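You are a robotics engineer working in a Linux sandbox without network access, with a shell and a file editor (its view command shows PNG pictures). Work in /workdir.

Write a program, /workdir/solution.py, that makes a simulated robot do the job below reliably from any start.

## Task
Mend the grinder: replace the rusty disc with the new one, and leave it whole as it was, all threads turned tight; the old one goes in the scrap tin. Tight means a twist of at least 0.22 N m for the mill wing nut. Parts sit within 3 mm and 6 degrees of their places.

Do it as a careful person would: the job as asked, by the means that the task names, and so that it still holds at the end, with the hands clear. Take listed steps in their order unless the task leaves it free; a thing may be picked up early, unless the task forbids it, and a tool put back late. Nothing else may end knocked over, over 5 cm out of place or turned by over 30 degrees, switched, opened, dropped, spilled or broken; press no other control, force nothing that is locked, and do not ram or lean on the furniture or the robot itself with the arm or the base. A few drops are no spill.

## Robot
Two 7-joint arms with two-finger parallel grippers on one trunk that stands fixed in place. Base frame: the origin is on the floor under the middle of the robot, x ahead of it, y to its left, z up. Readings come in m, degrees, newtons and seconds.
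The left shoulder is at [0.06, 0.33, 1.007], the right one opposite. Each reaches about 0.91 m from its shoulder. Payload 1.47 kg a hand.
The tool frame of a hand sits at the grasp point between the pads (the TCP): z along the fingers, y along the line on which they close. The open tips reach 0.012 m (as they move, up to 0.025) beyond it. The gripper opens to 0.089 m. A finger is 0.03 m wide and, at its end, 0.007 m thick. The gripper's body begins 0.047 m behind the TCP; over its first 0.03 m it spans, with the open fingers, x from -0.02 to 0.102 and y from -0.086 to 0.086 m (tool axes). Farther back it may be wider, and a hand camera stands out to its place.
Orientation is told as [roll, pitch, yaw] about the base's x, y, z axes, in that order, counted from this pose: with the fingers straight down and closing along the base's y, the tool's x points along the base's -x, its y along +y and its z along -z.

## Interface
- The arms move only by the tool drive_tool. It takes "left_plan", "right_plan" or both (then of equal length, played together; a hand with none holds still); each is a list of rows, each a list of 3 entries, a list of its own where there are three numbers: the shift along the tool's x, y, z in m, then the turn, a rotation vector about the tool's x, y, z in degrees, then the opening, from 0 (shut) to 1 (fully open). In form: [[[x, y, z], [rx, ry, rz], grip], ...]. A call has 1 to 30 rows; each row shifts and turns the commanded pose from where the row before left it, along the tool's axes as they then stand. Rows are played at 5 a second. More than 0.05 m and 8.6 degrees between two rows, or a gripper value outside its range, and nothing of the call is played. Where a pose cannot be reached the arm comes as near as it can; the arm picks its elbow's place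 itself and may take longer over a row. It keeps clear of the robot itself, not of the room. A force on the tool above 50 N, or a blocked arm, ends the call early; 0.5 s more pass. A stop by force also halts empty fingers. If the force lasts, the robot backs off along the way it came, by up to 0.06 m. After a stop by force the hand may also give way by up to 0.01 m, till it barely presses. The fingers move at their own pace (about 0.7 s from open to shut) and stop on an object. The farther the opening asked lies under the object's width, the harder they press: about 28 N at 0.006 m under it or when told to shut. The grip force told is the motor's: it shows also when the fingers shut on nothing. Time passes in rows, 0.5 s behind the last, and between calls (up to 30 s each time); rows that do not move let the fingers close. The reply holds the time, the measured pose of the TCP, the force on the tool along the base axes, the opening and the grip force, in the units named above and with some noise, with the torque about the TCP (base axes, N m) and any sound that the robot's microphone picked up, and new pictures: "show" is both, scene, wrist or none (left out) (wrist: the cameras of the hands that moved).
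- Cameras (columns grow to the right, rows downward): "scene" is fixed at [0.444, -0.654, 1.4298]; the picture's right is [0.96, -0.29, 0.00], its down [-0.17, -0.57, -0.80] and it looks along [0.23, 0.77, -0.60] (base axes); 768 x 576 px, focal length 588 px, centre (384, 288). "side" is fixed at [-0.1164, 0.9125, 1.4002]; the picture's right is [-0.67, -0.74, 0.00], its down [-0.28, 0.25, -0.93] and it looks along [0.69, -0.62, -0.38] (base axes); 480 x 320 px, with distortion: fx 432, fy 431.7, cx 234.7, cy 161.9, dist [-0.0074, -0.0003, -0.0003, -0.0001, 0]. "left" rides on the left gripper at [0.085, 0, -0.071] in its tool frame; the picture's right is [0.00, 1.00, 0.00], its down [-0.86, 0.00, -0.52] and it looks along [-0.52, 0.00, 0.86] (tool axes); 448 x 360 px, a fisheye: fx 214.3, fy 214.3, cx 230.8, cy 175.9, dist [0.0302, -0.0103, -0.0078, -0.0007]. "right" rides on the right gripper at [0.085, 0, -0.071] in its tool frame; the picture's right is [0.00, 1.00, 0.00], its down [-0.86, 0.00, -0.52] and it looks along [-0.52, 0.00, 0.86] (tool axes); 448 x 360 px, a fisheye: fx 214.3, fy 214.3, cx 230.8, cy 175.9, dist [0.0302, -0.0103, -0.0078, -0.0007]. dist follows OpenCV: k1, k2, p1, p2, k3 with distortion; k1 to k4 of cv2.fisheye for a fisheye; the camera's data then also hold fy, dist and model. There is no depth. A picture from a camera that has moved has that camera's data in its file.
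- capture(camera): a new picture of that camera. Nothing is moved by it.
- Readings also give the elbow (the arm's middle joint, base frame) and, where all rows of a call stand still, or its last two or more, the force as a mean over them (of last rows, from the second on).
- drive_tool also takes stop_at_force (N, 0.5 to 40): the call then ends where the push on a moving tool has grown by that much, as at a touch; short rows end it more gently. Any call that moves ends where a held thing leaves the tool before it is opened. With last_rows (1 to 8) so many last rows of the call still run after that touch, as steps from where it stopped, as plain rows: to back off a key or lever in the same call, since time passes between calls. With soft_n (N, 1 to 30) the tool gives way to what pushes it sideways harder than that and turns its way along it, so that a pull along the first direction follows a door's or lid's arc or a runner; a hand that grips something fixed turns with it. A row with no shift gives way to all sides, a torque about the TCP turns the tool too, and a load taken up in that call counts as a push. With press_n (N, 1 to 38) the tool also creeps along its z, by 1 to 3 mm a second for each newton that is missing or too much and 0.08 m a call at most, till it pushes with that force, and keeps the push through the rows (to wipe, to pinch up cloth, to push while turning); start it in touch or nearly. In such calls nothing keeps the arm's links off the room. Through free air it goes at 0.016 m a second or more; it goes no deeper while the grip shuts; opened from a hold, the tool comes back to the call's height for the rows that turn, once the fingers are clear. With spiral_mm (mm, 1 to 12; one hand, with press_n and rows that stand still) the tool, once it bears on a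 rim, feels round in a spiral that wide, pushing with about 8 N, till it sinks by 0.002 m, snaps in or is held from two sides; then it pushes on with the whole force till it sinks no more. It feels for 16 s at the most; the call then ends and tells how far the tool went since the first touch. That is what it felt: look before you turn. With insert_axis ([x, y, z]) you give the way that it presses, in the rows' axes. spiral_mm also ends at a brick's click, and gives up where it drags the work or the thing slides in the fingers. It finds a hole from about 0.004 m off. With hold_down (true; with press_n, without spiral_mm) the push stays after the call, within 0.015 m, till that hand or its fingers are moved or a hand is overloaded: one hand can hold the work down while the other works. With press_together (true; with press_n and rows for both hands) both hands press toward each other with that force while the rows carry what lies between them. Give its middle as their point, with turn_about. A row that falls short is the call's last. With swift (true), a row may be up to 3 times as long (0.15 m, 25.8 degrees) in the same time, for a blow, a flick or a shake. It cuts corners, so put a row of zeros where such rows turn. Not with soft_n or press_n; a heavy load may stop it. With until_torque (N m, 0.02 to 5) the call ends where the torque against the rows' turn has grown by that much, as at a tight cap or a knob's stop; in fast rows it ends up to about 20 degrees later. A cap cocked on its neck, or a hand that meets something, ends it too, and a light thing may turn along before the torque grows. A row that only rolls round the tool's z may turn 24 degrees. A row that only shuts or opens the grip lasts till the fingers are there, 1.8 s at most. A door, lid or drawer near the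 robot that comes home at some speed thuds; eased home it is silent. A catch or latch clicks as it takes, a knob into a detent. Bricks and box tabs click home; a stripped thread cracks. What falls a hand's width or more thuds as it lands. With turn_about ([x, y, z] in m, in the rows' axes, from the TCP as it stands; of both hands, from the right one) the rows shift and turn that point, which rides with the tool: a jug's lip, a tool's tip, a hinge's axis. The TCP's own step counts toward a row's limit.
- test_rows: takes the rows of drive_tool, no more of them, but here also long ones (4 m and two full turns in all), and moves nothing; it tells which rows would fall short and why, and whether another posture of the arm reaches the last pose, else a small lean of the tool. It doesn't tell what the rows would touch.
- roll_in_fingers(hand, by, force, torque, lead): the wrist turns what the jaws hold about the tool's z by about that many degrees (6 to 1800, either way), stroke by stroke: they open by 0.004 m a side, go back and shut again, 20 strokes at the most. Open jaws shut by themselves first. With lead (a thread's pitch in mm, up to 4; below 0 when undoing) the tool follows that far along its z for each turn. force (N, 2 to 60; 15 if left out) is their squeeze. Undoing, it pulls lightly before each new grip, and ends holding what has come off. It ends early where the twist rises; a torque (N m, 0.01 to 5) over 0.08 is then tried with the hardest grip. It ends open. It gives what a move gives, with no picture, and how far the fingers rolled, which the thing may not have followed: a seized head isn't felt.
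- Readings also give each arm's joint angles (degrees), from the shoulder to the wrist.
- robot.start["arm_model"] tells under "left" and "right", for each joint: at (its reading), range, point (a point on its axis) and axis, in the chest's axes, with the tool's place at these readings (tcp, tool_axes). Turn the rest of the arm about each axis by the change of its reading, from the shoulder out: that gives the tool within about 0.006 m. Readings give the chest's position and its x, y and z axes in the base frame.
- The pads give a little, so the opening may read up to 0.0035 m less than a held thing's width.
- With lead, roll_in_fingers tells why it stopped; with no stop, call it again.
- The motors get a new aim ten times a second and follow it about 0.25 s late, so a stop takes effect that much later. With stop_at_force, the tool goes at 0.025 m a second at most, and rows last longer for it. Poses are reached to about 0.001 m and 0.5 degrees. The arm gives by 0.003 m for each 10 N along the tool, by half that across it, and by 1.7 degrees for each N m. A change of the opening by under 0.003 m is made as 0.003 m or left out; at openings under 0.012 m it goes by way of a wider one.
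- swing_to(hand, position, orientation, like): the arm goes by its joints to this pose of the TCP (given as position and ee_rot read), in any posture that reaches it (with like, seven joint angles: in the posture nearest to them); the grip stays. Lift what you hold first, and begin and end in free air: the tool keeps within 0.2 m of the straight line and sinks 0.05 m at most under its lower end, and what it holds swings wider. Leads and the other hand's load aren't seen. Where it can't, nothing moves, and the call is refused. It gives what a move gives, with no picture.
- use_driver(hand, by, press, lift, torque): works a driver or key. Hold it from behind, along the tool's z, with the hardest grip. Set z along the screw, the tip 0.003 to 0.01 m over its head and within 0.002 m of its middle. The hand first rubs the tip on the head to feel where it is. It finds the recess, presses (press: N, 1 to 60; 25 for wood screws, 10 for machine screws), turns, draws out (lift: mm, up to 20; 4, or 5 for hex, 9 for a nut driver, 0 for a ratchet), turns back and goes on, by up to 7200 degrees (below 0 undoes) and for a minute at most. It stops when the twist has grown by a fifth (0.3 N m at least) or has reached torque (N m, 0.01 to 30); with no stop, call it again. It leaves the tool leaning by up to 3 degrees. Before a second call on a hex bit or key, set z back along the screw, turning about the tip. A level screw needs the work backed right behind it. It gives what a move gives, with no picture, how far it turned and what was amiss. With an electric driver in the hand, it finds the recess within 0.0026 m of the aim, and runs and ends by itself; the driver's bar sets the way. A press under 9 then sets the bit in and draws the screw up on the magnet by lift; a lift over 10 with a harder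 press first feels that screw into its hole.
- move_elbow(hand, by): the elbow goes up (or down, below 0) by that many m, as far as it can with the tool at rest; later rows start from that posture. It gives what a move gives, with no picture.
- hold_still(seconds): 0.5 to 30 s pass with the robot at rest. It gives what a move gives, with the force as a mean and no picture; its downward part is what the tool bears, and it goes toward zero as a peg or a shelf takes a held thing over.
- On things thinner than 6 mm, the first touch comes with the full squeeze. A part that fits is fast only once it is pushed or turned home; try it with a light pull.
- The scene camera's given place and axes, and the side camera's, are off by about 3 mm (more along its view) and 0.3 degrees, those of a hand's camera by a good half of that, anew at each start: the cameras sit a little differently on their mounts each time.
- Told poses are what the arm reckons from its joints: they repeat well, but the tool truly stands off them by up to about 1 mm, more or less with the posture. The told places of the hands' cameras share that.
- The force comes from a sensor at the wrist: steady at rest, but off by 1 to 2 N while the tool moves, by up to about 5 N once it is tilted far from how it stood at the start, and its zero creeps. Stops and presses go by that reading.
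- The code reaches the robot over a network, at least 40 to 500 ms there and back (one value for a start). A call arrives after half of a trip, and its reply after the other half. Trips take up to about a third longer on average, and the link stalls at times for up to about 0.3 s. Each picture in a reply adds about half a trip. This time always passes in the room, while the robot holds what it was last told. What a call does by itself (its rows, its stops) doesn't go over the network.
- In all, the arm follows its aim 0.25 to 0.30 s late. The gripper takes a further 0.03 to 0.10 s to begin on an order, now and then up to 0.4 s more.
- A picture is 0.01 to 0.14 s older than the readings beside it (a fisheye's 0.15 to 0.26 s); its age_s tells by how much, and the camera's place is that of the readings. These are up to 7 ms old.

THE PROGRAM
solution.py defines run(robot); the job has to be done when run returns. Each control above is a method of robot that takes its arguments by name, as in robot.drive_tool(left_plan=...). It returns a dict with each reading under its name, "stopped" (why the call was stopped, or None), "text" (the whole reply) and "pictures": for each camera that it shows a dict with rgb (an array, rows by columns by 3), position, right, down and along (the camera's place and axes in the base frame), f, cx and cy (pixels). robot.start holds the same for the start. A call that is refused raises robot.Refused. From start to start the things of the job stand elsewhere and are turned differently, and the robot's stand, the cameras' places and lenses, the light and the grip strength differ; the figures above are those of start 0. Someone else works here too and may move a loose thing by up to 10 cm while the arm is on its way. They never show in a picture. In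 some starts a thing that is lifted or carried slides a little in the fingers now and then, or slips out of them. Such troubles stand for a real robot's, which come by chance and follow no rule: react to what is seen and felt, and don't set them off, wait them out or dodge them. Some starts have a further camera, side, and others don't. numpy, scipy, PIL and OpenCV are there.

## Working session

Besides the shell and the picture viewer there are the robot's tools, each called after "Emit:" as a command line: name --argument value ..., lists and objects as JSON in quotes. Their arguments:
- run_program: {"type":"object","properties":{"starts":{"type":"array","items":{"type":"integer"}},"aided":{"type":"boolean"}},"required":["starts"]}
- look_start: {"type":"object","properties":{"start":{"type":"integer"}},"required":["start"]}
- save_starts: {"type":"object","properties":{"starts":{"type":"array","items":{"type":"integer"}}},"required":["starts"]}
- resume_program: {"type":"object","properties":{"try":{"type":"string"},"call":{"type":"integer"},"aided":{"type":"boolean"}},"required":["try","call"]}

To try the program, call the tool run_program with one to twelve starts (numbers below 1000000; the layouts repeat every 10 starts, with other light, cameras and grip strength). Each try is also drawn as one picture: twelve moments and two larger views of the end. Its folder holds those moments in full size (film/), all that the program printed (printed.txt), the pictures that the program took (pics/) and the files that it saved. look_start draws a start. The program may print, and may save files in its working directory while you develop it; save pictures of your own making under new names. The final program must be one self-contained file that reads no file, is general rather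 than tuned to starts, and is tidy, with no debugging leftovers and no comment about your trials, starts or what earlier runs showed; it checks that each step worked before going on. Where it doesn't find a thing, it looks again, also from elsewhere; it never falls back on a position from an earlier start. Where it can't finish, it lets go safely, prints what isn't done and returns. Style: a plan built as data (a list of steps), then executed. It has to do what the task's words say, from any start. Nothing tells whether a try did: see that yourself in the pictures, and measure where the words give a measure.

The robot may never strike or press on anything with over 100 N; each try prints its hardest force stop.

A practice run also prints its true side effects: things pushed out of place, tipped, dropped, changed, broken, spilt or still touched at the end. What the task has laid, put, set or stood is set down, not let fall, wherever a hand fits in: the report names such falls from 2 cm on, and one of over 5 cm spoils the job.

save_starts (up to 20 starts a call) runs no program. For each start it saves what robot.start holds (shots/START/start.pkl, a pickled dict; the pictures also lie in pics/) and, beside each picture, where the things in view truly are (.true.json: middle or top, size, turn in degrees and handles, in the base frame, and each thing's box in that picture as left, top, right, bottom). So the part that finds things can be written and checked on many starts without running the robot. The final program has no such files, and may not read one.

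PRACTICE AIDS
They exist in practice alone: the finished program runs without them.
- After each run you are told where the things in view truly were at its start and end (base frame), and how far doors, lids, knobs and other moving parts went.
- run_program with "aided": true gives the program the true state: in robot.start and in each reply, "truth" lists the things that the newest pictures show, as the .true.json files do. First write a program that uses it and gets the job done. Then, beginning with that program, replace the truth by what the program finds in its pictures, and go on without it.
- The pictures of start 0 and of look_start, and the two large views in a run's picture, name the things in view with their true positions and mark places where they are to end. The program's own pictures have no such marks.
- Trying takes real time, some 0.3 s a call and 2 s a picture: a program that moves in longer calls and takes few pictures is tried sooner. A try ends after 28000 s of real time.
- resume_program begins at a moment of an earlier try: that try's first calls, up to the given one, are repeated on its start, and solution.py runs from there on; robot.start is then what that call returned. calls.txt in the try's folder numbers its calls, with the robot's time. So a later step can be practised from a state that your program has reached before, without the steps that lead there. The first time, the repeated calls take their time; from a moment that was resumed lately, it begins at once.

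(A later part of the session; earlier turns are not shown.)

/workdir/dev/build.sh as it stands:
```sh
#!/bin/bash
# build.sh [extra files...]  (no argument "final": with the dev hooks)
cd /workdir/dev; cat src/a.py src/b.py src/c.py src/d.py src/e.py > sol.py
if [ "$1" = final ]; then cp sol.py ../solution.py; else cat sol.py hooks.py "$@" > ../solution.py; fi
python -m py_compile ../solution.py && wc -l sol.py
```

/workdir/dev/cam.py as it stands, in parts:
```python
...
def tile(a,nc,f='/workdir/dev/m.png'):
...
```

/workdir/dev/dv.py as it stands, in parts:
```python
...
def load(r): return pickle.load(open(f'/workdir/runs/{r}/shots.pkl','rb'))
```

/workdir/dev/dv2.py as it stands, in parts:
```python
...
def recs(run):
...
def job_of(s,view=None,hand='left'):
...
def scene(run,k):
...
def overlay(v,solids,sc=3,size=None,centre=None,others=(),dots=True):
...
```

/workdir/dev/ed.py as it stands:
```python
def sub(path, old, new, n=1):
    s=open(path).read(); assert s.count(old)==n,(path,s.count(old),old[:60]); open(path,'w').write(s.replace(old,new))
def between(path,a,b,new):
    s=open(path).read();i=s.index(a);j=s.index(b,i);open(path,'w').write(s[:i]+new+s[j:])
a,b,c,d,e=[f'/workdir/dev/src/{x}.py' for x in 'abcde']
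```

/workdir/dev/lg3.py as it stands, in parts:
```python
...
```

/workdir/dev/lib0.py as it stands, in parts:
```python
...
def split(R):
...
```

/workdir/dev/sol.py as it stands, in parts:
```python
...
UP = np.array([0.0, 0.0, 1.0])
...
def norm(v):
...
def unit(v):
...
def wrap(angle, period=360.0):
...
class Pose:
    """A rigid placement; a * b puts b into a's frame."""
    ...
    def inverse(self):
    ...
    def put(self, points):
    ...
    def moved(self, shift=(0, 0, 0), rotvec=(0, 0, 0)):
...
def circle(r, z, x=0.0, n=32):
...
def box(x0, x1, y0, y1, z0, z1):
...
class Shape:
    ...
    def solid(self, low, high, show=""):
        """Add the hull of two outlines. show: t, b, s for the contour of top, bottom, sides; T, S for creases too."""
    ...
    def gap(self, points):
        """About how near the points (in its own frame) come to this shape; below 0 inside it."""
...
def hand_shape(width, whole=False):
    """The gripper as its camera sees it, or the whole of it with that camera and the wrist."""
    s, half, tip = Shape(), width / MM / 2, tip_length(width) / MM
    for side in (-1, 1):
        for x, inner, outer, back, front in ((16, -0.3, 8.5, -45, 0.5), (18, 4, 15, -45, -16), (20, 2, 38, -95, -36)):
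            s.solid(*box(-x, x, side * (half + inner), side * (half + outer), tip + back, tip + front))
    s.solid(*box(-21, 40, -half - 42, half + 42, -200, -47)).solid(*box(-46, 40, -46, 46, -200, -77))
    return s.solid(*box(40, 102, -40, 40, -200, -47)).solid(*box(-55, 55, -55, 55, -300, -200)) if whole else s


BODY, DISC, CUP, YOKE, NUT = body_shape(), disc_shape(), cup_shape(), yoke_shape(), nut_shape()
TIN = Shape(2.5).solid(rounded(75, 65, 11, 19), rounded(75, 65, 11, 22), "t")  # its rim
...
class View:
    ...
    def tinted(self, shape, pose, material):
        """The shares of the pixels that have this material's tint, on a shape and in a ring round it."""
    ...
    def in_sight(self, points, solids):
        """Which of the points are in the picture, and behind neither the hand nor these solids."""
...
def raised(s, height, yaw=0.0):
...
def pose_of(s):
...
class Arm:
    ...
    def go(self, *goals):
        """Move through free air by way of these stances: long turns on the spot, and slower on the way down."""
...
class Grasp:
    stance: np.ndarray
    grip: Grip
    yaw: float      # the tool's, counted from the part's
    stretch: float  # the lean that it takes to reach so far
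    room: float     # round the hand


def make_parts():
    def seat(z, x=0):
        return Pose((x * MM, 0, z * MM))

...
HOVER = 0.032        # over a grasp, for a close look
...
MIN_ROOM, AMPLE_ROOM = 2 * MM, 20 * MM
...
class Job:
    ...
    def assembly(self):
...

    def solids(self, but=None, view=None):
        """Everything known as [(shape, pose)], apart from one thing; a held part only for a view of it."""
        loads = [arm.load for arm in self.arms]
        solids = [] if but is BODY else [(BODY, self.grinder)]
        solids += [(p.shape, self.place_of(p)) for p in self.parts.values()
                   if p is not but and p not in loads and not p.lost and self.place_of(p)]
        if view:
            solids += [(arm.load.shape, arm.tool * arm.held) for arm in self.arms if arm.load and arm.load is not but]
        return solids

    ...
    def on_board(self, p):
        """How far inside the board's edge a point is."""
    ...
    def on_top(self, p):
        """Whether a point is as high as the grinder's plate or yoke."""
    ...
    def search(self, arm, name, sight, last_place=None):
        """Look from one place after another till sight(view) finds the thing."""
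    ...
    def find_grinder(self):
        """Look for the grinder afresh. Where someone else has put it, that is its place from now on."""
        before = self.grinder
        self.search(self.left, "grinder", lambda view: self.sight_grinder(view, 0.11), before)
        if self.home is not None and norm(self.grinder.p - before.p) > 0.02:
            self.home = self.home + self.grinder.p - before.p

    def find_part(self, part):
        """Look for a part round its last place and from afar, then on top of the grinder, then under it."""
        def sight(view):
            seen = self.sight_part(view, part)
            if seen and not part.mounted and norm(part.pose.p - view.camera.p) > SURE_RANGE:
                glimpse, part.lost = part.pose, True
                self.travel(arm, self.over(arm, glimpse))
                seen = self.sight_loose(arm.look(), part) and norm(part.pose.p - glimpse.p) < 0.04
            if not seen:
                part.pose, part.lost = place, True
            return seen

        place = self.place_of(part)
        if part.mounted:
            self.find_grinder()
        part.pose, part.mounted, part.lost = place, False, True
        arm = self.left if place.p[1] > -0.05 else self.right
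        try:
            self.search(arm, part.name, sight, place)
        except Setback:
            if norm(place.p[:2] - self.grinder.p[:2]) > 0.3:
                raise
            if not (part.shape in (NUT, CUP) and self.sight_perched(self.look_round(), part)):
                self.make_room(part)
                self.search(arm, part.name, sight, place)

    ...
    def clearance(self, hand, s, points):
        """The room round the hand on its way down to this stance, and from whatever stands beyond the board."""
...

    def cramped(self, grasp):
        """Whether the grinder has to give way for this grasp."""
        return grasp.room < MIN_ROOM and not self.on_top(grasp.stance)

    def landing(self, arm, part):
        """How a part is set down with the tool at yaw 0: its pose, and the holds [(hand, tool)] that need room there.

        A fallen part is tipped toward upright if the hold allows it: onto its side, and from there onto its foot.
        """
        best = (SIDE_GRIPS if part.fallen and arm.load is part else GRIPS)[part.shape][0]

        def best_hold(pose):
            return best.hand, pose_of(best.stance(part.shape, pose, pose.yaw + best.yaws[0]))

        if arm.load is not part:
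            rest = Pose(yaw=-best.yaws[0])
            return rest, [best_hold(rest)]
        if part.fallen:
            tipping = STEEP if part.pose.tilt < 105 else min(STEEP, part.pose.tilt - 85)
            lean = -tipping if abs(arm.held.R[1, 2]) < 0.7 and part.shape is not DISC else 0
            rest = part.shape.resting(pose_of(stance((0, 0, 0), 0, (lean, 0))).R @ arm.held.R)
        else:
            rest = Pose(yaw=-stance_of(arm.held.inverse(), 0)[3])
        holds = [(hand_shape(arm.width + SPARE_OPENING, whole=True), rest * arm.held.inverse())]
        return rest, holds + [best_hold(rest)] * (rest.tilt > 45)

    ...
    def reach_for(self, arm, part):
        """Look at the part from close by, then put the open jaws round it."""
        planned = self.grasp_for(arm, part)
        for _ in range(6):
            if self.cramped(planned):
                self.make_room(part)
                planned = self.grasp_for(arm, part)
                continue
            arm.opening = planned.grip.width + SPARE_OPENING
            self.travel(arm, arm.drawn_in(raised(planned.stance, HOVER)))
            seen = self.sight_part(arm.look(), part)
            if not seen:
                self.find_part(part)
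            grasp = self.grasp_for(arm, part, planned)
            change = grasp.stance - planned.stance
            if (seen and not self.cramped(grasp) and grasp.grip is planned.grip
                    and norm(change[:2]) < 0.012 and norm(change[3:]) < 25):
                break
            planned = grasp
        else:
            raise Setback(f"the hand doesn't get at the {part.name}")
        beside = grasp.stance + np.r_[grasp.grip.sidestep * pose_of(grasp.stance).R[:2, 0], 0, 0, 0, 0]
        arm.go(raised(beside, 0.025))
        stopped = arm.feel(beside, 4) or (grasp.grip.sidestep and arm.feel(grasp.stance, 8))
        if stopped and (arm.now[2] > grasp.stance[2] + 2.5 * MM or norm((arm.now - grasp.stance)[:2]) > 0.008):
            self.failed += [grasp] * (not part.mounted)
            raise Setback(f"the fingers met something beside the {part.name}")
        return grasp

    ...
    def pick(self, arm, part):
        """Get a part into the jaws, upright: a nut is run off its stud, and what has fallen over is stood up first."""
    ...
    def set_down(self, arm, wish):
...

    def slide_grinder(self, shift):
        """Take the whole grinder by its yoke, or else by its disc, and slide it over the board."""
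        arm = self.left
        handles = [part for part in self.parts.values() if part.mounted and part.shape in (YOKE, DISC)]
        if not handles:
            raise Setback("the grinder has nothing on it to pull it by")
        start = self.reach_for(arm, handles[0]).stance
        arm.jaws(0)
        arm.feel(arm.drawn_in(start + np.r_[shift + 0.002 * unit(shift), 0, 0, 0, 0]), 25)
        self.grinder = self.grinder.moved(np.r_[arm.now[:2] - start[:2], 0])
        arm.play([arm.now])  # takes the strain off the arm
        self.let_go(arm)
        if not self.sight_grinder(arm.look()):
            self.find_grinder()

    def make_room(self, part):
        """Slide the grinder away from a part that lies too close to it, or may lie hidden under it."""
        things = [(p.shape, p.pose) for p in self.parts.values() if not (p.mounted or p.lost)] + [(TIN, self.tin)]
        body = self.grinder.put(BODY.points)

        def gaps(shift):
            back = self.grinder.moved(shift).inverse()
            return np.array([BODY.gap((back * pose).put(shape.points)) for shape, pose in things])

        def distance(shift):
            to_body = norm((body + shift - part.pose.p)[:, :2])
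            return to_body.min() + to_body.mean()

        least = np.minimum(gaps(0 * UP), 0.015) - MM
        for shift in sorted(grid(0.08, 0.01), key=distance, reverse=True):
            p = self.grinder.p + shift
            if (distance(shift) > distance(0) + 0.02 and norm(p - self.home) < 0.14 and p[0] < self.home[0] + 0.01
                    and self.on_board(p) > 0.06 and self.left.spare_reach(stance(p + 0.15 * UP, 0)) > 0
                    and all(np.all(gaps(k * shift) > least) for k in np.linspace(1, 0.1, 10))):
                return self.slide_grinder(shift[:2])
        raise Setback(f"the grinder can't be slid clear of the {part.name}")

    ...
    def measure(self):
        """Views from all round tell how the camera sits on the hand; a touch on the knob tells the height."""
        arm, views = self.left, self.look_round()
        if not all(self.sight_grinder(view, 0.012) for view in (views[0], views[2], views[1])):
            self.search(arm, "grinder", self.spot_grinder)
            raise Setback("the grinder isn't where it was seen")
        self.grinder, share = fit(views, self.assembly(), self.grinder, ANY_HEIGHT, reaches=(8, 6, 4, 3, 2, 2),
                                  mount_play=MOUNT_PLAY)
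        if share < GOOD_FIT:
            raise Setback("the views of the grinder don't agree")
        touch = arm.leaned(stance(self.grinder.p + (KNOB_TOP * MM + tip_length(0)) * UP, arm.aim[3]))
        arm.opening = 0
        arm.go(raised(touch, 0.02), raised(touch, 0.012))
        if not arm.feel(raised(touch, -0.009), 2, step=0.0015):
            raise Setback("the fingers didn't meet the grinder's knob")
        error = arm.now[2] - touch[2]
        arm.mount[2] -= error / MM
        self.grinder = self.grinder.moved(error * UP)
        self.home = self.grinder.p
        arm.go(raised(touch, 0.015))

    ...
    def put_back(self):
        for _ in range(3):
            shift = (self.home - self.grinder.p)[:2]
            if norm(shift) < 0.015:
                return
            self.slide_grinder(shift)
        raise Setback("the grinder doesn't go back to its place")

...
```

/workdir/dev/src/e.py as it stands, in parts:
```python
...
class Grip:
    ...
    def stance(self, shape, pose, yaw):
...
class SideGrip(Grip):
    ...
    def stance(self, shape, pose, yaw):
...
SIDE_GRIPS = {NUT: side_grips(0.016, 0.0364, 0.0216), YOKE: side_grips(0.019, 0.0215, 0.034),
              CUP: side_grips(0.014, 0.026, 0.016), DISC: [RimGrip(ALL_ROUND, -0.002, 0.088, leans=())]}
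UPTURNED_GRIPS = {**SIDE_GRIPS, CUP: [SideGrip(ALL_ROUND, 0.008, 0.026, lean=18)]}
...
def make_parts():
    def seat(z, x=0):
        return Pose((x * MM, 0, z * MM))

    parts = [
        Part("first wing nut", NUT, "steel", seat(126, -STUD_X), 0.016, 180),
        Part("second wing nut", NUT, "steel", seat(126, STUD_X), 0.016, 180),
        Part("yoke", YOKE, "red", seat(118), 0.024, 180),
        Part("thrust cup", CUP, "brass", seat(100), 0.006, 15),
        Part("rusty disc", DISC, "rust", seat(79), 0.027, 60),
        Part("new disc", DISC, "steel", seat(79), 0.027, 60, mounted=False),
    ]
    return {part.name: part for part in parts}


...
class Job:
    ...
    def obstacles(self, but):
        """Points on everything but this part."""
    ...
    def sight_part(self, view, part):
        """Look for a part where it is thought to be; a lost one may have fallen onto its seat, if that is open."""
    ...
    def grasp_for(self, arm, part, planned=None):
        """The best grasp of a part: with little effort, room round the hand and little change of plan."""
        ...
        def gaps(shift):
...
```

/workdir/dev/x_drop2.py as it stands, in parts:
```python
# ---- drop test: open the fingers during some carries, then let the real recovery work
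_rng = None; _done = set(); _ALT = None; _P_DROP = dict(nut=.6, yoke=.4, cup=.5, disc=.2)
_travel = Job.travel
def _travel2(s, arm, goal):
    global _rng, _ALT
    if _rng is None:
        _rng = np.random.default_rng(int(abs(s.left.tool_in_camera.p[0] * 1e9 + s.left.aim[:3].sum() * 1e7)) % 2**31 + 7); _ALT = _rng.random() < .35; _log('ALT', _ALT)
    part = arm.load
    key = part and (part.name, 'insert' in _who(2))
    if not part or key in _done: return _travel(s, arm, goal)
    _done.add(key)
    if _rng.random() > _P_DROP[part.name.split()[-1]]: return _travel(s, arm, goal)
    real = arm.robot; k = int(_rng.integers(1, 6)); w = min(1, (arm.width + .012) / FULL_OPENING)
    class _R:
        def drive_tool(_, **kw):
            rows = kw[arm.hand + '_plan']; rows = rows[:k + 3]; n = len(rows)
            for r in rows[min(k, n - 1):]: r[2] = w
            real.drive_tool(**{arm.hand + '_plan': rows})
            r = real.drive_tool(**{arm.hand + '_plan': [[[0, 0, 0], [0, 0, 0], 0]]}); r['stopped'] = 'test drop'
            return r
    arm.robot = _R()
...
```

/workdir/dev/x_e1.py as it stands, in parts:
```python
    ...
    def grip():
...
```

```bash
cd /workdir/dev; tail -c 300 ../solution.py; ls ../runs | tail -6; for r in 024_start86 026_start124 027_start126; do echo "## $r"; grep -c '!!!' ../runs/$r/log.txt; done; python lg3.py 024_start86 "LOOK" 1 0 24 0.8 | cut -c1-130; echo; python lg3.py 026_start124 "take n1" 1 3 40 0.9 | grep -v "go<\|LOOK" | cut -c1-140
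```

```text
K\n\x8c\x02ok\x94\x89jJ\x01\x00\x00K\x01ue.')
_run3 = run
def run(robot):
    global _RESUME, PLAN
    _RESUME = min(_STATES, key=lambda s: sum(norm(s['arms'][h]['aim'][:3] - robot.start[h + '_position']) for h in ('left', 'right')))
    PLAN = PLAN[_RESUME['step']:][:_RESUME['n']]
    _run3(robot)
022_start129
023_start122
024_start86
025_start120
026_start124
027_start126
## 024_start86
0
## 026_start124
0
## 027_start126
0
4 LOOK 0 search
 sight_loose D [626.9 26.9 751.4] y-18.0 t180.0 share 1.00 ERR [-0.1 -1.1 0.9] y12.0 t180
5 491s l go<travel n16 [627.0 26.3 785.1] y57 F[0.3 0.4 0.1] w88.8 j18 
6 LOOK 1 reach_for_old_disc
 sight_loose D [626.7 26.8 751.4] y-88.2 t180.0 share 0.99 ERR [-0.3 -1.2 0.9] y1.8 t180
7 493s l go<reach_for n3 [602.1 1.0 778.7] y47 F[0.2 0.2 0.0] w88.8 j20 
8 495s l feel<reach_for n7 [602.8 0.8 753.5] y47 F[0.2 0.4 0.0] w88.8 j20 
9 498s l feel<reach_for n9 [626.5 27.0 753.4] y47 F[0.2 0.3 -0.2] w88.8 j18 
10 499s l jaws<take n1 [626.5 26.8 753.6] y47 F[0.6 0.2 -0.1] w85.6 j18 
11 500s l feel<take n2 [627.0 27.2 757.6] y47 F[0.3 0.5 -2.9] w85.6 j18 
12 506s l go<travel n23 [608.1 -41.4 778.9] y146 F[0.3 0.4 -2.8] w85.6 j33 
13 507s l go<set_down n2 [608.0 -41.4 775.7] y146 F[0.3 0.3 -2.6] w85.6 j33 
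14 509s l feel<set_down n8 [608.7 -42.1 753.4] y146 F[0.3 0.6 -1.9] w85.6 j33 STOP8 the force on the tool 
17 LOOK 2 set_down_old_disc<run
 sight_loose D [608.7 -42.7 751.4] y65.0 t180.0 share 1.00 ERR [0.7 -1.7 0.9] y-4.0 t180
18 516s l go<travel n17 [748.0 33.7 801.2] y144 F[0.1 0.3 0.0] w46.4 j22 
19 LOOK 3 reach_for<insert
 sight_loose D [519.6 -139.3 749.6] y-89.2 t25.2 share 0.86 ERR [-92.8 -98.3 19.1] y21.8 t180
 sight_loose D [518.8 -137.2 749.8] y-70.2 t26.0 share 1.00 ERR [-93.8 -96.4 19.2] y-19.2 t180
 sight_loose D [519.7 -140.0 749.7] y-52.1 t25.2 share 0.85 ERR [-92.8 -99.1 19.2] y-1.1 t180
20 528s l go<reach_for n4 [745.0 34.5 794.8] y126 F[0.2 0.3 0.1] w46.4 j20 
21 530s l feel<reach_for n7 [744.0 34.9 769.3] y126 F[0.2 0.3 0.1] w46.4 j20 
22 532s l jaws<take n1 [744.3 34.6 768.8] y126 F[0.3 0.2 -0.3] w28.0 j20 
23 534s l feel<take n2 [743.9 35.5 775.3] y126 F[0.3 0.1 -2.7] w28.0 j19 
24 537s l go<travel n15 [707.9 168.1 886.7] y172 F[0.1 -0.1 -2.7] w28.0 j16 

 sight_loose C [802.6 246.3 747.2] y173.5 t180.0 share 0.95 ERR [-1.4 0.3 1.2] y-0.0 t180
20 536s l feel<reach_for n7 [803.0 246.5 759.3] y308 F[0.2 -0.7 -0.1] w42.9 j24 
21 538s l jaws<take n1 [803.0 246.4 759.5] y308 F[0.6 -0.3 -0.2] w26.0 j24 
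22 539s l feel<take n2 [803.1 246.8 764.6] y308 F[0.4 -0.7 -0.7] w26.0 j24 
26 551s l feel<set_down n8 [580.3 337.8 753.3] y150 F[0.4 -0.9 -0.5] T0.11 w26.0 j91 STOP6 the force on the tool 
33 563s l feel<reach_for n7 [606.2 316.3 756.5] y152 F[0.3 -0.6 -0.4] w43.7 j47 
34 564s l jaws<take n1 [605.7 316.3 756.2] y152 F[0.0 -0.7 -0.5] w25.5 j47 
35 565s l feel<take n2 [605.8 316.1 761.3] y152 F[-0.5 -1.0 -1.0] w25.5 j47 
38 575s l feel<set_down n8 [591.7 328.9 758.5] y180 F[0.1 -1.1 -0.1] T0.16 w25.5 j14 STOP8 the force on the tool 
45 588s l feel<reach_for n7 [596.6 329.7 759.1] y200 F[0.1 -0.3 0.2] w43.7 j16 
46 590s l jaws<take n1 [596.4 329.6 758.8] y200 F[-0.1 -0.6 -0.1] w25.2 j16 
47 591s l feel<take n2 [596.0 329.7 763.0] y200 F[0.0 -0.4 -0.8] w25.2 j16 
51 597s l feel<insert n4 [657.9 149.0 858.9] y146 F[0.5 -0.5 0.1] w25.2 j23 STOP4 the force on the tool 
mount [ 0.62  1.69 -0.76 -0.02 -0.12 -0.02] real 166 sim 599.5
```

Emit:
resume_program --try "022_start121" --call 179 --aided true

```text
start 121: the program ran to its end; ended at 450 s after 46 calls; force stops 0; side effects: none; picture: runs/028_start121/film.png
truly, at the start (base frame, m): spare corn grinder middle [0.711, 0.262, 0.801], turned -85.0 degrees; fixed grinding ring middle [0.728, 0.264, 0.804], turned -85.0 degrees; new disc middle [0.671, 0.034, 0.74], turned -174.0 degrees; brass thrust cup middle [0.728, 0.264, 0.838], turned -85.0 degrees; red mill yoke middle [0.728, 0.264, 0.865], turned -85.0 degrees; mill wing nut middle [0.722, 0.329, 0.867], turned -85.0 degrees; mill wing nut middle [0.734, 0.198, 0.867], turned -85.0 degrees; rusty disc middle [0.728, 0.264, 0.819], turned -85.0 degrees; scrap tin top [0.682, -0.128, 0.734], turned 149.0 degrees; scrap tin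 middle [0.682, -0.128, 0.741], turned 149.0 degrees
truly, at the end (base frame, m): spare corn grinder middle [0.711, 0.262, 0.801], turned -85.0 degrees; fixed grinding ring middle [0.729, 0.264, 0.804], turned -85.0 degrees; new disc middle [0.671, 0.034, 0.74], turned -174.0 degrees; brass thrust cup middle [0.739, 0.413, 0.738], turned -40.0 degrees; red mill yoke middle [0.679, 0.464, 0.747], turned 12.0 degrees; mill wing nut middle [0.678, 0.534, 0.741], turned 49.0 degrees; mill wing nut middle [0.62, 0.524, 0.741], turned 79.0 degrees; rusty disc middle [0.729, 0.264, 0.819], turned -85.0 degrees; scrap tin top [0.682, -0.128, 0.734], turned 149.0 degrees; mill board middle [0.708, 0.155, 0.725], turned -87.0 degrees; corn mill leaflet middle [1.06, 0.188, 0.853], turned -84.0 degrees
The grinder is mended and the rusty disc lies in the scrap tin.
```

Emit:
resume_program --try "022_start127" --call 99 --aided true

```text
start 127: the program ran to its end; ended at 324 s after 37 calls; force stops 0; side effects: none; picture: runs/029_start127/film.png
truly, at the start (base frame, m): spare corn grinder middle [0.728, 0.316, 0.801], turned -113.0 degrees; fixed grinding ring middle [0.744, 0.31, 0.804], turned -113.0 degrees; new disc middle [0.612, -0.011, 0.74], turned 27.0 degrees; brass thrust cup middle [0.744, 0.31, 0.838], turned -113.0 degrees; red mill yoke middle [0.744, 0.31, 0.865], turned -113.0 degrees; mill wing nut middle [0.77, 0.37, 0.867], turned -113.0 degrees; mill wing nut middle [0.717, 0.249, 0.867], turned -113.0 degrees; rusty disc middle [0.744, 0.31, 0.819], turned -113.0 degrees; scrap tin top [0.767, -0.143, 0.734], turned -85.0 degrees
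truly, at the end (base frame, m): spare corn grinder middle [0.704, 0.317, 0.801], turned -115.0 degrees; fixed grinding ring middle [0.72, 0.31, 0.804], turned -115.0 degrees; new disc middle [0.612, -0.011, 0.74], turned 27.0 degrees; red mill yoke middle [0.72, 0.31, 0.865], turned -115.0 degrees; mill wing nut middle [0.692, 0.45, 0.741], turned 71.0 degrees; mill wing nut middle [0.692, 0.25, 0.867], turned -107.0 degrees; rusty disc middle [0.72, 0.31, 0.819], turned -115.0 degrees; scrap tin top [0.767, -0.143, 0.734], turned -85.0 degrees; mill board middle [0.716, 0.199, 0.725], turned -85.0 degrees
The grinder is mended and the rusty disc lies in the scrap tin.
```

Emit:
resume_program --try "022_start122" --call 87 --aided true

```text
start 122: the program ran to its end; ended at 281 s after 35 calls; force stops 0; side effects: none; picture: runs/030_start122/film.png
truly, at the start (base frame, m): spare corn grinder middle [0.702, 0.37, 0.801], turned -134.0 degrees; fixed grinding ring middle [0.715, 0.358, 0.804], turned -134.0 degrees; new disc middle [0.747, 0.114, 0.74], turned 61.0 degrees; brass thrust cup middle [0.715, 0.358, 0.838], turned -134.0 degrees; red mill yoke middle [0.715, 0.358, 0.865], turned -134.0 degrees; mill wing nut middle [0.76, 0.406, 0.867], turned -134.0 degrees; mill wing nut middle [0.669, 0.31, 0.867], turned -134.0 degrees; rusty disc middle [0.715, 0.358, 0.819], turned -134.0 degrees; scrap tin top [0.765, -0.104, 0.734], turned -89.0 degrees
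truly, at the end (base frame, m): spare corn grinder middle [0.689, 0.368, 0.801], turned -134.0 degrees; fixed grinding ring middle [0.702, 0.356, 0.804], turned -134.0 degrees; new disc middle [0.747, 0.114, 0.74], turned 61.0 degrees; brass thrust cup middle [0.702, 0.356, 0.838], turned -134.0 degrees; red mill yoke middle [0.702, 0.356, 0.865], turned -134.0 degrees; mill wing nut middle [0.71, 0.565, 0.741], turned -71.0 degrees; mill wing nut middle [0.656, 0.309, 0.867], turned -134.0 degrees; rusty disc middle [0.702, 0.356, 0.819], turned -134.0 degrees; scrap tin top [0.765, -0.104, 0.734], turned -89.0 degrees; mill board middle [0.738, 0.24, 0.725], turned -89.0 degrees
The grinder is mended and the rusty disc lies in the scrap tin.
```

Emit:
resume_program --try "022_start128" --call 352 --aided true

```text
start 128: the program ran to its end; ended at 779 s after 33 calls; force stops 0; side effects: none; picture: runs/031_start128/film.png
truly, at the start (base frame, m): spare corn grinder middle [0.707, 0.141, 0.801], turned -95.0 degrees; fixed grinding ring middle [0.725, 0.139, 0.804], turned -95.0 degrees; new disc middle [0.715, -0.042, 0.74], turned 176.0 degrees; brass thrust cup middle [0.725, 0.139, 0.838], turned -95.0 degrees; red mill yoke middle [0.725, 0.139, 0.865], turned -95.0 degrees; mill wing nut middle [0.731, 0.205, 0.867], turned -95.0 degrees; mill wing nut middle [0.719, 0.073, 0.867], turned -95.0 degrees; rusty disc middle [0.725, 0.139, 0.819], turned -95.0 degrees; scrap tin top [0.734, -0.172, 0.734], turned -92.0 degrees
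truly, at the end (base frame, m): spare corn grinder middle [0.667, 0.085, 0.801], turned -95.0 degrees; fixed grinding ring middle [0.685, 0.083, 0.804], turned -95.0 degrees; new disc middle [0.685, 0.084, 0.819], turned -95.0 degrees; brass thrust cup middle [0.685, 0.084, 0.838], turned -117.0 degrees; red mill yoke middle [0.624, 0.285, 0.747], turned 85.0 degrees; mill wing nut middle [0.721, 0.316, 0.741], turned -1.0 degrees; mill wing nut middle [0.683, 0.253, 0.741], turned -127.0 degrees; rusty disc middle [0.744, 0.215, 0.74], turned -40.0 degrees; scrap tin top [0.734, -0.172, 0.734], turned -92.0 degrees; mill board middle [0.723, 0.174, 0.725], turned -92.0 degrees; scrap tin middle [0.734, -0.172, 0.741], turned -92.0 degrees; corn mill leaflet middle [1.042, 0.094, 0.853], turned -95.0 degrees; lolly board middle [0.867, 0.193, 0.548], turned -90.0 degrees
The grinder is mended and the rusty disc lies in the scrap tin.
```

```bash
cd /workdir/dev; for r in 028_start121 029_start127 030_start122 031_start128; do echo "## $r $(grep -c '!!!' ../runs/$r/log.txt)"; done; sed -n '/^19 LOOK 3/,/^20 /p' ../runs/024_start86/log.txt | cut -c1-150 | sed 's/fit fit_one<fit_loose<//' | awk 'NR<6 || /share (0.[6-9]|1)/'; cat > t30.py <<'E'
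from dv2 import *
d,v,j=scene('024_start86',3);F=d['fits'];f0=F[0];f1=max(F,key=lambda f:f[4])
for f in (f0,f1):
    p=Pose(f[2],f[3]);print(f[4],v.tinted(DISC,p,'steel'),v.in_sight(p.put(DISC.points),j.solids(j.parts['new disc'])).mean())
tile([overlay(v,[(DISC,Pose(f[2],f[3]))],2) for f in (f0,f1)],2)
E
python t30.py
```

```text
## 028_start121 0
## 029_start127 0
## 030_start122 0
## 031_start128 0
19 LOOK 3 reach_for<pick<insert
    sight_loose D [744.2 35.1 730.4] y156.1 t0.0 share 0.73 moved [0.3 0.2 0.0] ERR [0.2 -0.9 0.9] y-0.9 t0
    sight_loose D [746.0 33.3 751.4] y-5.6 t180.0 share 0.30 moved [0.6 -0.1 0.0] ERR [2.0 -2.7 0.9] y17.4 t0
    sight_loose D [744.6 34.8 733.5] y-134.7 t3.9 share 0.61 moved [-1.1 0.2 -3.0] ERR [0.1 -0.6 4.0] y8.3 t0
    sight_loose D [744.5 34.8 733.4] y-135.4 t3.9 share 0.61 moved [-1.0 0.3 -3.1] ERR [0.1 -0.6 3.9] y7.6 t0
    sight_loose D [744.6 34.8 733.5] y-84.8 t3.9 share 0.62 moved [-1.2 0.1 -3.1] ERR [0.1 -0.6 3.9] y-1.8 t0
    sight_loose D [744.2 35.1 730.4] y-144.1 t0.0 share 0.73 moved [0.9 -0.7 0.0] ERR [0.2 -0.9 0.9] y-1.1 t0
    sight_loose D [744.6 34.8 733.5] y-141.7 t4.0 share 0.62 moved [-0.4 0.8 -3.0] ERR [0.1 -0.6 4.0] y1.3 t0
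    sight_loose D [744.5 34.8 733.3] y-142.5 t3.9 share 0.62 moved [-0.4 0.9 -3.2] ERR [0.1 -0.6 3.8] y0.5 t0
    sight_loose D [519.6 -139.3 749.6] y-89.2 t25.2 share 0.86 moved [0.8 0.4 0.0] ERR [-92.8 -98.3 19.1] y21.8 t180
    sight_loose D [518.8 -137.2 749.8] y-70.2 t26.0 share 1.00 moved [-0.1 2.5 0.1] ERR [-93.8 -96.4 19.2] y-19.2 t180
    sight_loose D [519.7 -140.0 749.7] y-52.1 t25.2 share 0.85 moved [0.8 1.2 -0.0] ERR [-92.8 -99.1 19.2] y-1.1 t180
    sight_loose D [548.7 -120.1 739.3] y-92.9 t28.1 share 0.67 moved [4.4 15.3 -0.4] ERR [-64.2 -79.0 8.5] y18.1 t180
    sight_loose D [549.0 -127.8 739.5] y-75.5 t28.2 share 0.64 moved [4.6 7.7 -0.2] ERR [-64.0 -86.6 8.7] y-24.5 t180
    sight_loose D [548.5 -128.1 739.4] y-57.3 t27.9 share 0.68 moved [4.2 7.3 -0.2] ERR [-64.4 -86.9 8.7] y-6.3 t180
0.7282608695652174 [np.float64(0.9764600381123193), np.float64(0.1888646288209607)] 0.8820754716981132
1.0 [np.float64(0.6754221388367729), np.float64(0.6323024054982818)] 0.14622641509433962
```

```bash
cd /workdir/dev; sed -i 's/RimGrip(ALL_ROUND, -0.002, 0.088, leans=())/RimGrip(ALL_ROUND, -0.002, 0.0865, leans=())/' src/e.py; ./build.sh; python lg3.py 022_start125 "met something on" 1 14 10 0.75 | cut -c1-150; grep -n "DROP\|!!!" ../runs/022_start125/log.txt | cut -c1-140; cat > t36.py <<'E'
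from dv2 import *
r='022_start125';k=[k for k,d in enumerate(recs(r)) if d['n']==141][0]
d,v,j=scene(r,k);part=j.parts['first wing nut'];print('grinder',j.grinder.p,j.grinder.yaw,'aim',j.left.aim)
g0=j.grasp_for(j.left,part);j.sight_part(v,part);g=j.grasp_for(j.left,part,g0);print(g0.stance,g0.room,g.stance,g.room,part.pose.tilt)
pts=j.obstacles(part)
for s in (j.left.aim,stance((.7144,.3249,.799),323),raised(g.stance,.025)):
    t=pose_of(s);q=t.inverse().put(pts);gaps=np.array([g.grip.hand.gap(x[None]) for x in q]);i=gaps.argmin();print(s,gaps[i]*1e3,'tool',q[i]*1e3,'grinder',j.grinder.inverse().put(pts[i])*1e3)
print([(t['name'],t.get('centre'),t.get('yaw')) for t in d['truth']])
E
python t36.py
```

```text
1585 sol.py
131 LOOK 14 slide_grinder<make_room<reach_for
132 276s l go<travel n15 [707.3 320.1 789.6] y130 F[-0.1 -0.1 0.0] w34.4 
133 LOOK 15 reach_for
134 291s l go<travel n27 [483.2 250.6 787.3] y275 F[0.1 0.0 0.1] w54.5 
135 LOOK 16 reach_for
136 299s l go<travel n12 [486.5 229.5 926.0] y167 F[0.2 0.2 -0.2] w54.5 
137 LOOK 17 search<reach_for
138 309s l go<travel n9 [485.2 229.2 925.7] y267 F[0.2 0.0 0.0] w54.5 
139 LOOK 18 search<reach_for
 sight_loose L [698.6 321.4 739.3] y143.5 t90.0 share 0.78 ERR [-0.9 1.2 1.3] y-1.5 t90
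140 320s l go<travel n18 [712.1 330.9 807.7] y324 e[7.1 0.9 19.7][0.1 3.0 2.6] F[-2.3 -2.0 23.2] w42.0 
141 LOOK 19 reach_for
 sight_loose L [699.0 321.3 739.3] y145.0 t90.0 share 0.85 ERR [-0.6 1.3 1.3] y0.0 t90
142 325s l go<reach_for n3 [714.4 324.9 799.0] y323 e[9.2 -5.2 18.0][-1.7 3.0 3.1] F[-0.3 1.6 -0.1] w39.6 STOP3 the arm was blocked (h
!!! Setback the left arm met something on its way
144 331s l go<travel n21 [704.9 329.8 788.2] y145 F[0.0 0.0 0.0] w39.6 
145 LOOK 20 reach_for
146 337s l go<reach_for n2 [706.8 328.3 781.2] y144 F[0.1 -0.1 0.1] w39.6 
147 339s l feel<reach_for n7 [706.4 328.0 755.8] y144 F[0.2 0.0 -0.4] w39.6 
148 340s l jaws<take n1 [706.7 328.9 756.1] y144 F[0.1 -0.3 0.2] w22.0 
149 341s l feel<take n2 [706.6 328.9 760.3] y144 F[0.2 0.0 -0.4] w22.0 
150 348s l go<travel n30 [674.7 664.4 780.3] y239 F[0.2 0.1 -0.4] w22.0 
151 349s l go<set_down n2 [675.9 664.1 778.3] y239 F[-0.4 -0.2 -0.2] w22.0 
152 351s l feel<set_down n8 [676.0 664.2 755.9] y239 F[0.0 0.1 0.3] w22.0 STOP8 the force on the tool 
155 LOOK 21 set_down
123:!!! Setback the first wing nut slipped out of the fingers
414:!!! Setback the left arm met something on its way
647:DROP second wing nut False at [40 1 126] [('[-206 25 10]', -121.0, 0), ('[36 -0 136]', 175.0, 0)]
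648:!!! Setback the second wing nut slipped out of the fingers
1152:DROP thrust cup False at [26 -4 86] [('[96 -81 12]', -16.0, 90)]
1153:!!! Setback the thrust cup slipped out of the fingers
1188:!!! Setback the grinder can't be slid clear of the thrust cup
1192:!!! Setback the grinder can't be slid clear of the thrust cup
1196:!!! Setback the grinder can't be slid clear of the thrust cup
1200:!!! Setback the grinder can't be slid clear of the thrust cup
grinder [0.74 0.46 0.73] -76.12769012844609 aim [  0.71   0.33   0.81 323.53   3.04   2.6 ]
[  0.71   0.33   0.76 143.46   0.     0.  ] 0.005077810853938623 [  0.71   0.33   0.76 145.03   0.     0.  ] 0.0049098333590455664 89.99999999999999
[  0.71   0.33   0.81 323.53   3.04   2.6 ] 3.318483517201175 tool [  6.66  65.12 -43.98] grinder [ 79.  -12.  125.2]
[  0.71   0.32   0.8  323.     0.     0.  ] 3.5167025814050943 tool [ 13.41  65.32 -49.7 ] grinder [ 79. -12. 118.]
[  0.71   0.33   0.78 145.03   0.     0.  ] 4.9098333590455665 tool [ -0.57 -66.71 -67.73] grinder [ 79. -12. 118.]
[('spare corn grinder', [0.718, 0.459, 0.801], -72.0), ('fixed grinding ring', [0.735, 0.464, 0.805], -72.0), ('new disc', [0.584, 0.177, 0.74], -142.0), ('brass thrust cup', [0.735, 0.464, 0.838], -72.0), ('red mill yoke', [0.735, 0.464, 0.866], -72.0), ('mill wing nut', [0.706, 0.329, 0.738], 145.0), ('mill wing nut', [0.755, 0.401, 0.867], -72.0), ('rusty disc', [0.735, 0.464, 0.82], -72.0), ('scrap tin', None, -94.0), ('mill board', [0.717, 0.354, 0.725], -94.0), ('scrap tin', [0.712, 0.009, 0.741], -94.0), ('corn mill leaflet', [1.055, 0.327, 0.853], -85.0)]
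```

```bash
cd /workdir/dev; cat > p8.py <<'E'
from ed import *
sub(b,'''    s.solid(*box(-21, 40, -half - 42, half + 42, -200, -47)).solid(*box(-46, 40, -46, 46, -200, -77))
''','''    span = 66 + 0.46 * half if whole else half + 42
    s.solid(*box(-21, 40, -span, span, -200, -47)).solid(*box(-46, 40, -46, 46, -200, -77))
''')
E
python p8.py; ./build.sh; cat > t36.py <<'E'
from dv2 import *
import glob
r='022_start125';f=sorted(glob.glob(f'../runs/{r}/state_*.pkl'),key=lambda f:int(f.split('_')[-1][:-4]))[-1]
j=job_of(pickle.load(open(f,'rb')));part=j.parts['thrust cup'];print('grinder',j.grinder.p,j.grinder.yaw,'home',j.home,'cup',part.pose.p,part.pose.tilt,part.pose.yaw)
print([(p.name,p.mounted,p.pose and p.pose.p.round(3)) for p in j.parts.values()]);g=j.grasp_for(j.left,part);print(g.stance,g.room,g.stretch,j.on_board(part.pose.p))
im=np.full((900,700,3),255,np.uint8)
def px(p): return np.stack([(0.75-p[...,1])*1000,(1.1-p[...,0])*1000],-1).astype(np.int32)
cv2.polylines(im,[px(j.board[:,0])],True,(0,0,0))
for s,at in j.solids()+[(TIN,j.tin)]:
    for q in px(at.put(s.points)): cv2.circle(im,tuple(q),1,(200,0,0) if s is CUP else (0,0,200))
for q in px(pose_of(g.stance).put(g.grip.hand.points)): cv2.circle(im,tuple(q),0,(0,160,0))
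cv2.circle(im,tuple(px(j.home)),5,(0,0,0));tile([im[100:700]],1)
E
python t36.py
```

```text
1586 sol.py
grinder [0.74 0.52 0.73] -58.444651949759525 home [0.74 0.39 0.73] cup [0.68 0.35 0.74] 89.99999999999999 -17.733865603652028
[('first wing nut', False, array([0.69, 0.67, 0.73])), ('second wing nut', False, array([0.64, 0.69, 0.73])), ('yoke', False, array([0.68, 0.33, 0.73])), ('thrust cup', False, array([0.68, 0.35, 0.74])), ('rusty disc', True, None), ('new disc', False, array([0.59, 0.18, 0.73]))]
[ 0.67  0.33  0.76 57.27  0.    0.  ] -0.0016842434129971072 0.0 0.10509707081909439
```

View /workdir/dev/m.png

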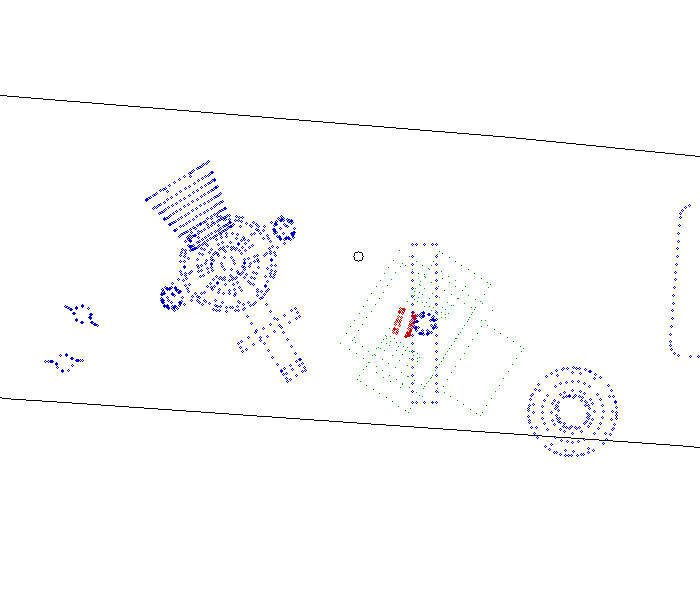

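```bash
cd /workdir/dev; cat > p9.py <<'E'
from ed import *
between(e,'    def cramped(','    def landing(','')
sub(e,'''            if self.cramped(planned):
                self.make_room(part)
                planned''','''            if planned.cramped and self.make_room(arm, part, planned):
                planned''')
sub(e,'''            if (seen and not self.cramped(grasp) and grasp.grip is planned.grip
''','''            if (seen and grasp.grip is planned.grip and (planned.cramped or not grasp.cramped)
''')
sub(e,'''    room: float     # round the hand
''','''    room: float     # round the hand

    @property
    def cramped(self):
        return self.room < MIN_ROOM
''')
sub(e,'        arm.go(raised(beside, 0.025))\n','        arm.go(raised(beside, HOVER if grasp.cramped else 0.025))\n')
sub(e,'''                self.make_room(part)
                self.search(''','''                self.slide_away_from(part)
                self.search(''')
sub(e,'''    def make_room(self, part):
''','''    def make_room(self, arm, part, grasp):
        """Move what is in the way of a grasp, be it the grinder or a loose part. Tells whether anything was moved."""
        def in_the_way(solids):
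            points = np.vstack([pose.put(shape.points) for shape, pose in solids])
            return self.clearance(grasp.grip.hand, grasp.stance, points) < MIN_ROOM

        if not self.on_top(grasp.stance) and in_the_way((shape, self.grinder * at) for shape, at in self.assembly()):
            self.slide_away_from(part)
            return True
        for other in self.loose_parts():
            if other is not part and in_the_way([(other.shape, other.pose)]) and not self.grasp_for(arm, other).cramped:
                self.pick(arm, other)
                self.set_down(arm, self.parking)
                return True
        return False

    def slide_away_from(self, part):
''')
sub(e,'''        things = [(p.shape, p.pose) for p in self.parts.values() if not (p.mounted or p.lost)] + [(TIN, self.tin)]
''','''        things = [(p.shape, p.pose) for p in self.loose_parts()] + [(TIN, self.tin)]
''')
sub(e,'''    def solids(self, but=None''','''    def loose_parts(self):
        return [p for p in self.parts.values() if not (p.mounted or p.lost or (p.material == "rust" and self.scrapped))]

    def solids(self, but=None''')
E
python p9.py; ./build.sh; awk 'length>120{print FILENAME": "FNR}' sol.py; grep -n "make_room\|cramped" sol.py | cut -c1-110; ls ../runs/022_start125 | grep state_ | sed 's/state_//; s/.pkl//' | sort -n | tr '\n' ' '; grep -B3 "thrust cup slipped" ../runs/022_start125/log.txt | cut -c1-60
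```

```text
1604 sol.py
717:    def cramped(self):
1141:            if planned.cramped and self.make_room(arm, part, planned):
1151:            if (seen and grasp.grip is planned.grip and (planned.cramped or not grasp.cramped)
1158:        arm.go(raised(beside, HOVER if grasp.cramped else 0.025))
1288:    def make_room(self, arm, part, grasp):
1298:            if other is not part and in_the_way([(other.shape, other.pose)]) and not self.grasp_for(arm, 
3 12 22 105 142 183 276 309 322 333 351 352 353 354 331 729s l set_down<take_off<run n3 [729.6 438.8 906.5] y201
332 730s l play<jaws<set_down n1 [729.6 438.8 906.5] y201 e[
DROP thrust cup False at [26 -4 86] [('[96 -81 12]', -16.0, 
!!! Setback the thrust cup slipped out of the fingers
```

```bash
cd /workdir/dev; python res.py 022_start125:333:1 && ./build.sh x_res.py; rm -rf src_v6; cp -r src src_v6
```

```text
022_start125 7 False
1604 sol.py
```

Emit:
resume_program --try "022_start125" --call 333 --aided true

```text
start 125: the program ran to its end; ended at 841 s after 60 calls; force stops 0; side effects: none; picture: runs/032_start125/film.png
truly, at the start (base frame, m): spare corn grinder middle [0.726, 0.387, 0.801], turned -76.0 degrees; fixed grinding ring middle [0.743, 0.392, 0.804], turned -76.0 degrees; new disc middle [0.584, 0.177, 0.74], turned -142.0 degrees; brass thrust cup middle [0.743, 0.392, 0.838], turned -76.0 degrees; red mill yoke middle [0.743, 0.392, 0.865], turned -76.0 degrees; mill wing nut middle [0.727, 0.456, 0.867], turned -76.0 degrees; mill wing nut middle [0.759, 0.328, 0.867], turned -76.0 degrees; rusty disc middle [0.743, 0.392, 0.819], turned -76.0 degrees; scrap tin top [0.712, 0.009, 0.734], turned -94.0 degrees
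truly, at the end (base frame, m): spare corn grinder middle [0.721, 0.511, 0.801], turned -57.0 degrees; fixed grinding ring middle [0.736, 0.521, 0.804], turned -57.0 degrees; new disc middle [0.584, 0.177, 0.74], turned -142.0 degrees; brass thrust cup middle [0.646, 0.392, 0.738], turned -88.0 degrees; red mill yoke middle [0.757, 0.352, 0.747], turned 122.0 degrees; mill wing nut middle [0.685, 0.667, 0.741], turned -121.0 degrees; mill wing nut middle [0.636, 0.686, 0.741], turned 91.0 degrees; rusty disc middle [0.736, 0.521, 0.819], turned -72.0 degrees; scrap tin top [0.712, 0.009, 0.734], turned -94.0 degrees; mill board middle [0.717, 0.354, 0.725], turned -94.0 degrees; scrap tin middle [0.712, 0.009, 0.741], turned -94.0 degrees; corn mill leaflet middle [1.055, 0.327, 0.853], turned -85.0 degrees
The grinder is mended and the rusty disc lies in the scrap tin.
```

```bash
cd /workdir/dev; cat > p10.py <<'E'
from ed import *
sub(e,'''            self.home = self.home + self.grinder.p - before.p
''','''            self.home = self.home.moved(self.grinder.p - before.p, (0, 0, self.grinder.yaw - before.yaw))
''')
sub(e,'''        self.grinder = self.grinder.moved(error * UP)
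        self.home = self.grinder.p
''','''        self.grinder = self.home = self.grinder.moved(error * UP)
''')
sub(e,'norm(p - self.home) < 0.14 and p[0] < self.home[0] + 0.01','norm(p - self.home.p) < 0.14 and p[0] < self.home.p[0] + 0.01')
sub(e,'''            shift = (self.home - self.grinder.p)[:2]
            if norm(shift) < 0.015:
                return
            self.slide_grinder(shift)
''','''            shift, angle = (self.home.p - self.grinder.p)[:2], wrap(self.home.yaw - self.grinder.yaw)
            if norm(shift) < 0.015 and abs(angle) < 12:
                return
            self.slide_grinder(shift, angle)
''')
sub(e,'def slide_grinder(self, shift):','def slide_grinder(self, shift, angle=0.0):')
sub(e,'''np.r_[shift + 0.002 * unit(shift), 0, 0, 0, 0]), 25)
        self.grinder = self.grinder.moved(np.r_[arm.now[:2] - start[:2], 0])
''','''np.r_[shift + 0.002 * unit(shift), 0, angle, 0, 0]), 25)
        self.grinder = self.grinder.moved(np.r_[arm.now[:2] - start[:2], 0], (0, 0, arm.now[3] - start[3]))
''')
E
python p10.py; sed -i 's/_P_DROP = dict(nut=.6, yoke=.4, cup=.5, disc=.2)/_P_DROP = dict(nut=.3, yoke=.35, cup=.35, disc=.45)/; s/_rng.integers(1, 6)/_rng.integers(1, 10)/; s/_ALT = _rng.random() < .35/_ALT = False/' x_drop2.py; ./build.sh x_drop2.py; awk 'length>120{print FILENAME": "FNR}' sol.py; grep -n "self.home" sol.py | cut -c1-60
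```

```text
1603 sol.py
760:        self.grinder = self.home = self.board = self.tin
991:        if self.home is not None and norm(self.grinder.p
992:            self.home = self.home.moved(self.grinder.p -
1320:            if (distance(shift) > distance(0) + 0.02 an
1418:        self.grinder = self.home = self.grinder.moved(e
1489:            shift, angle = (self.home.p - self.grinder.
```

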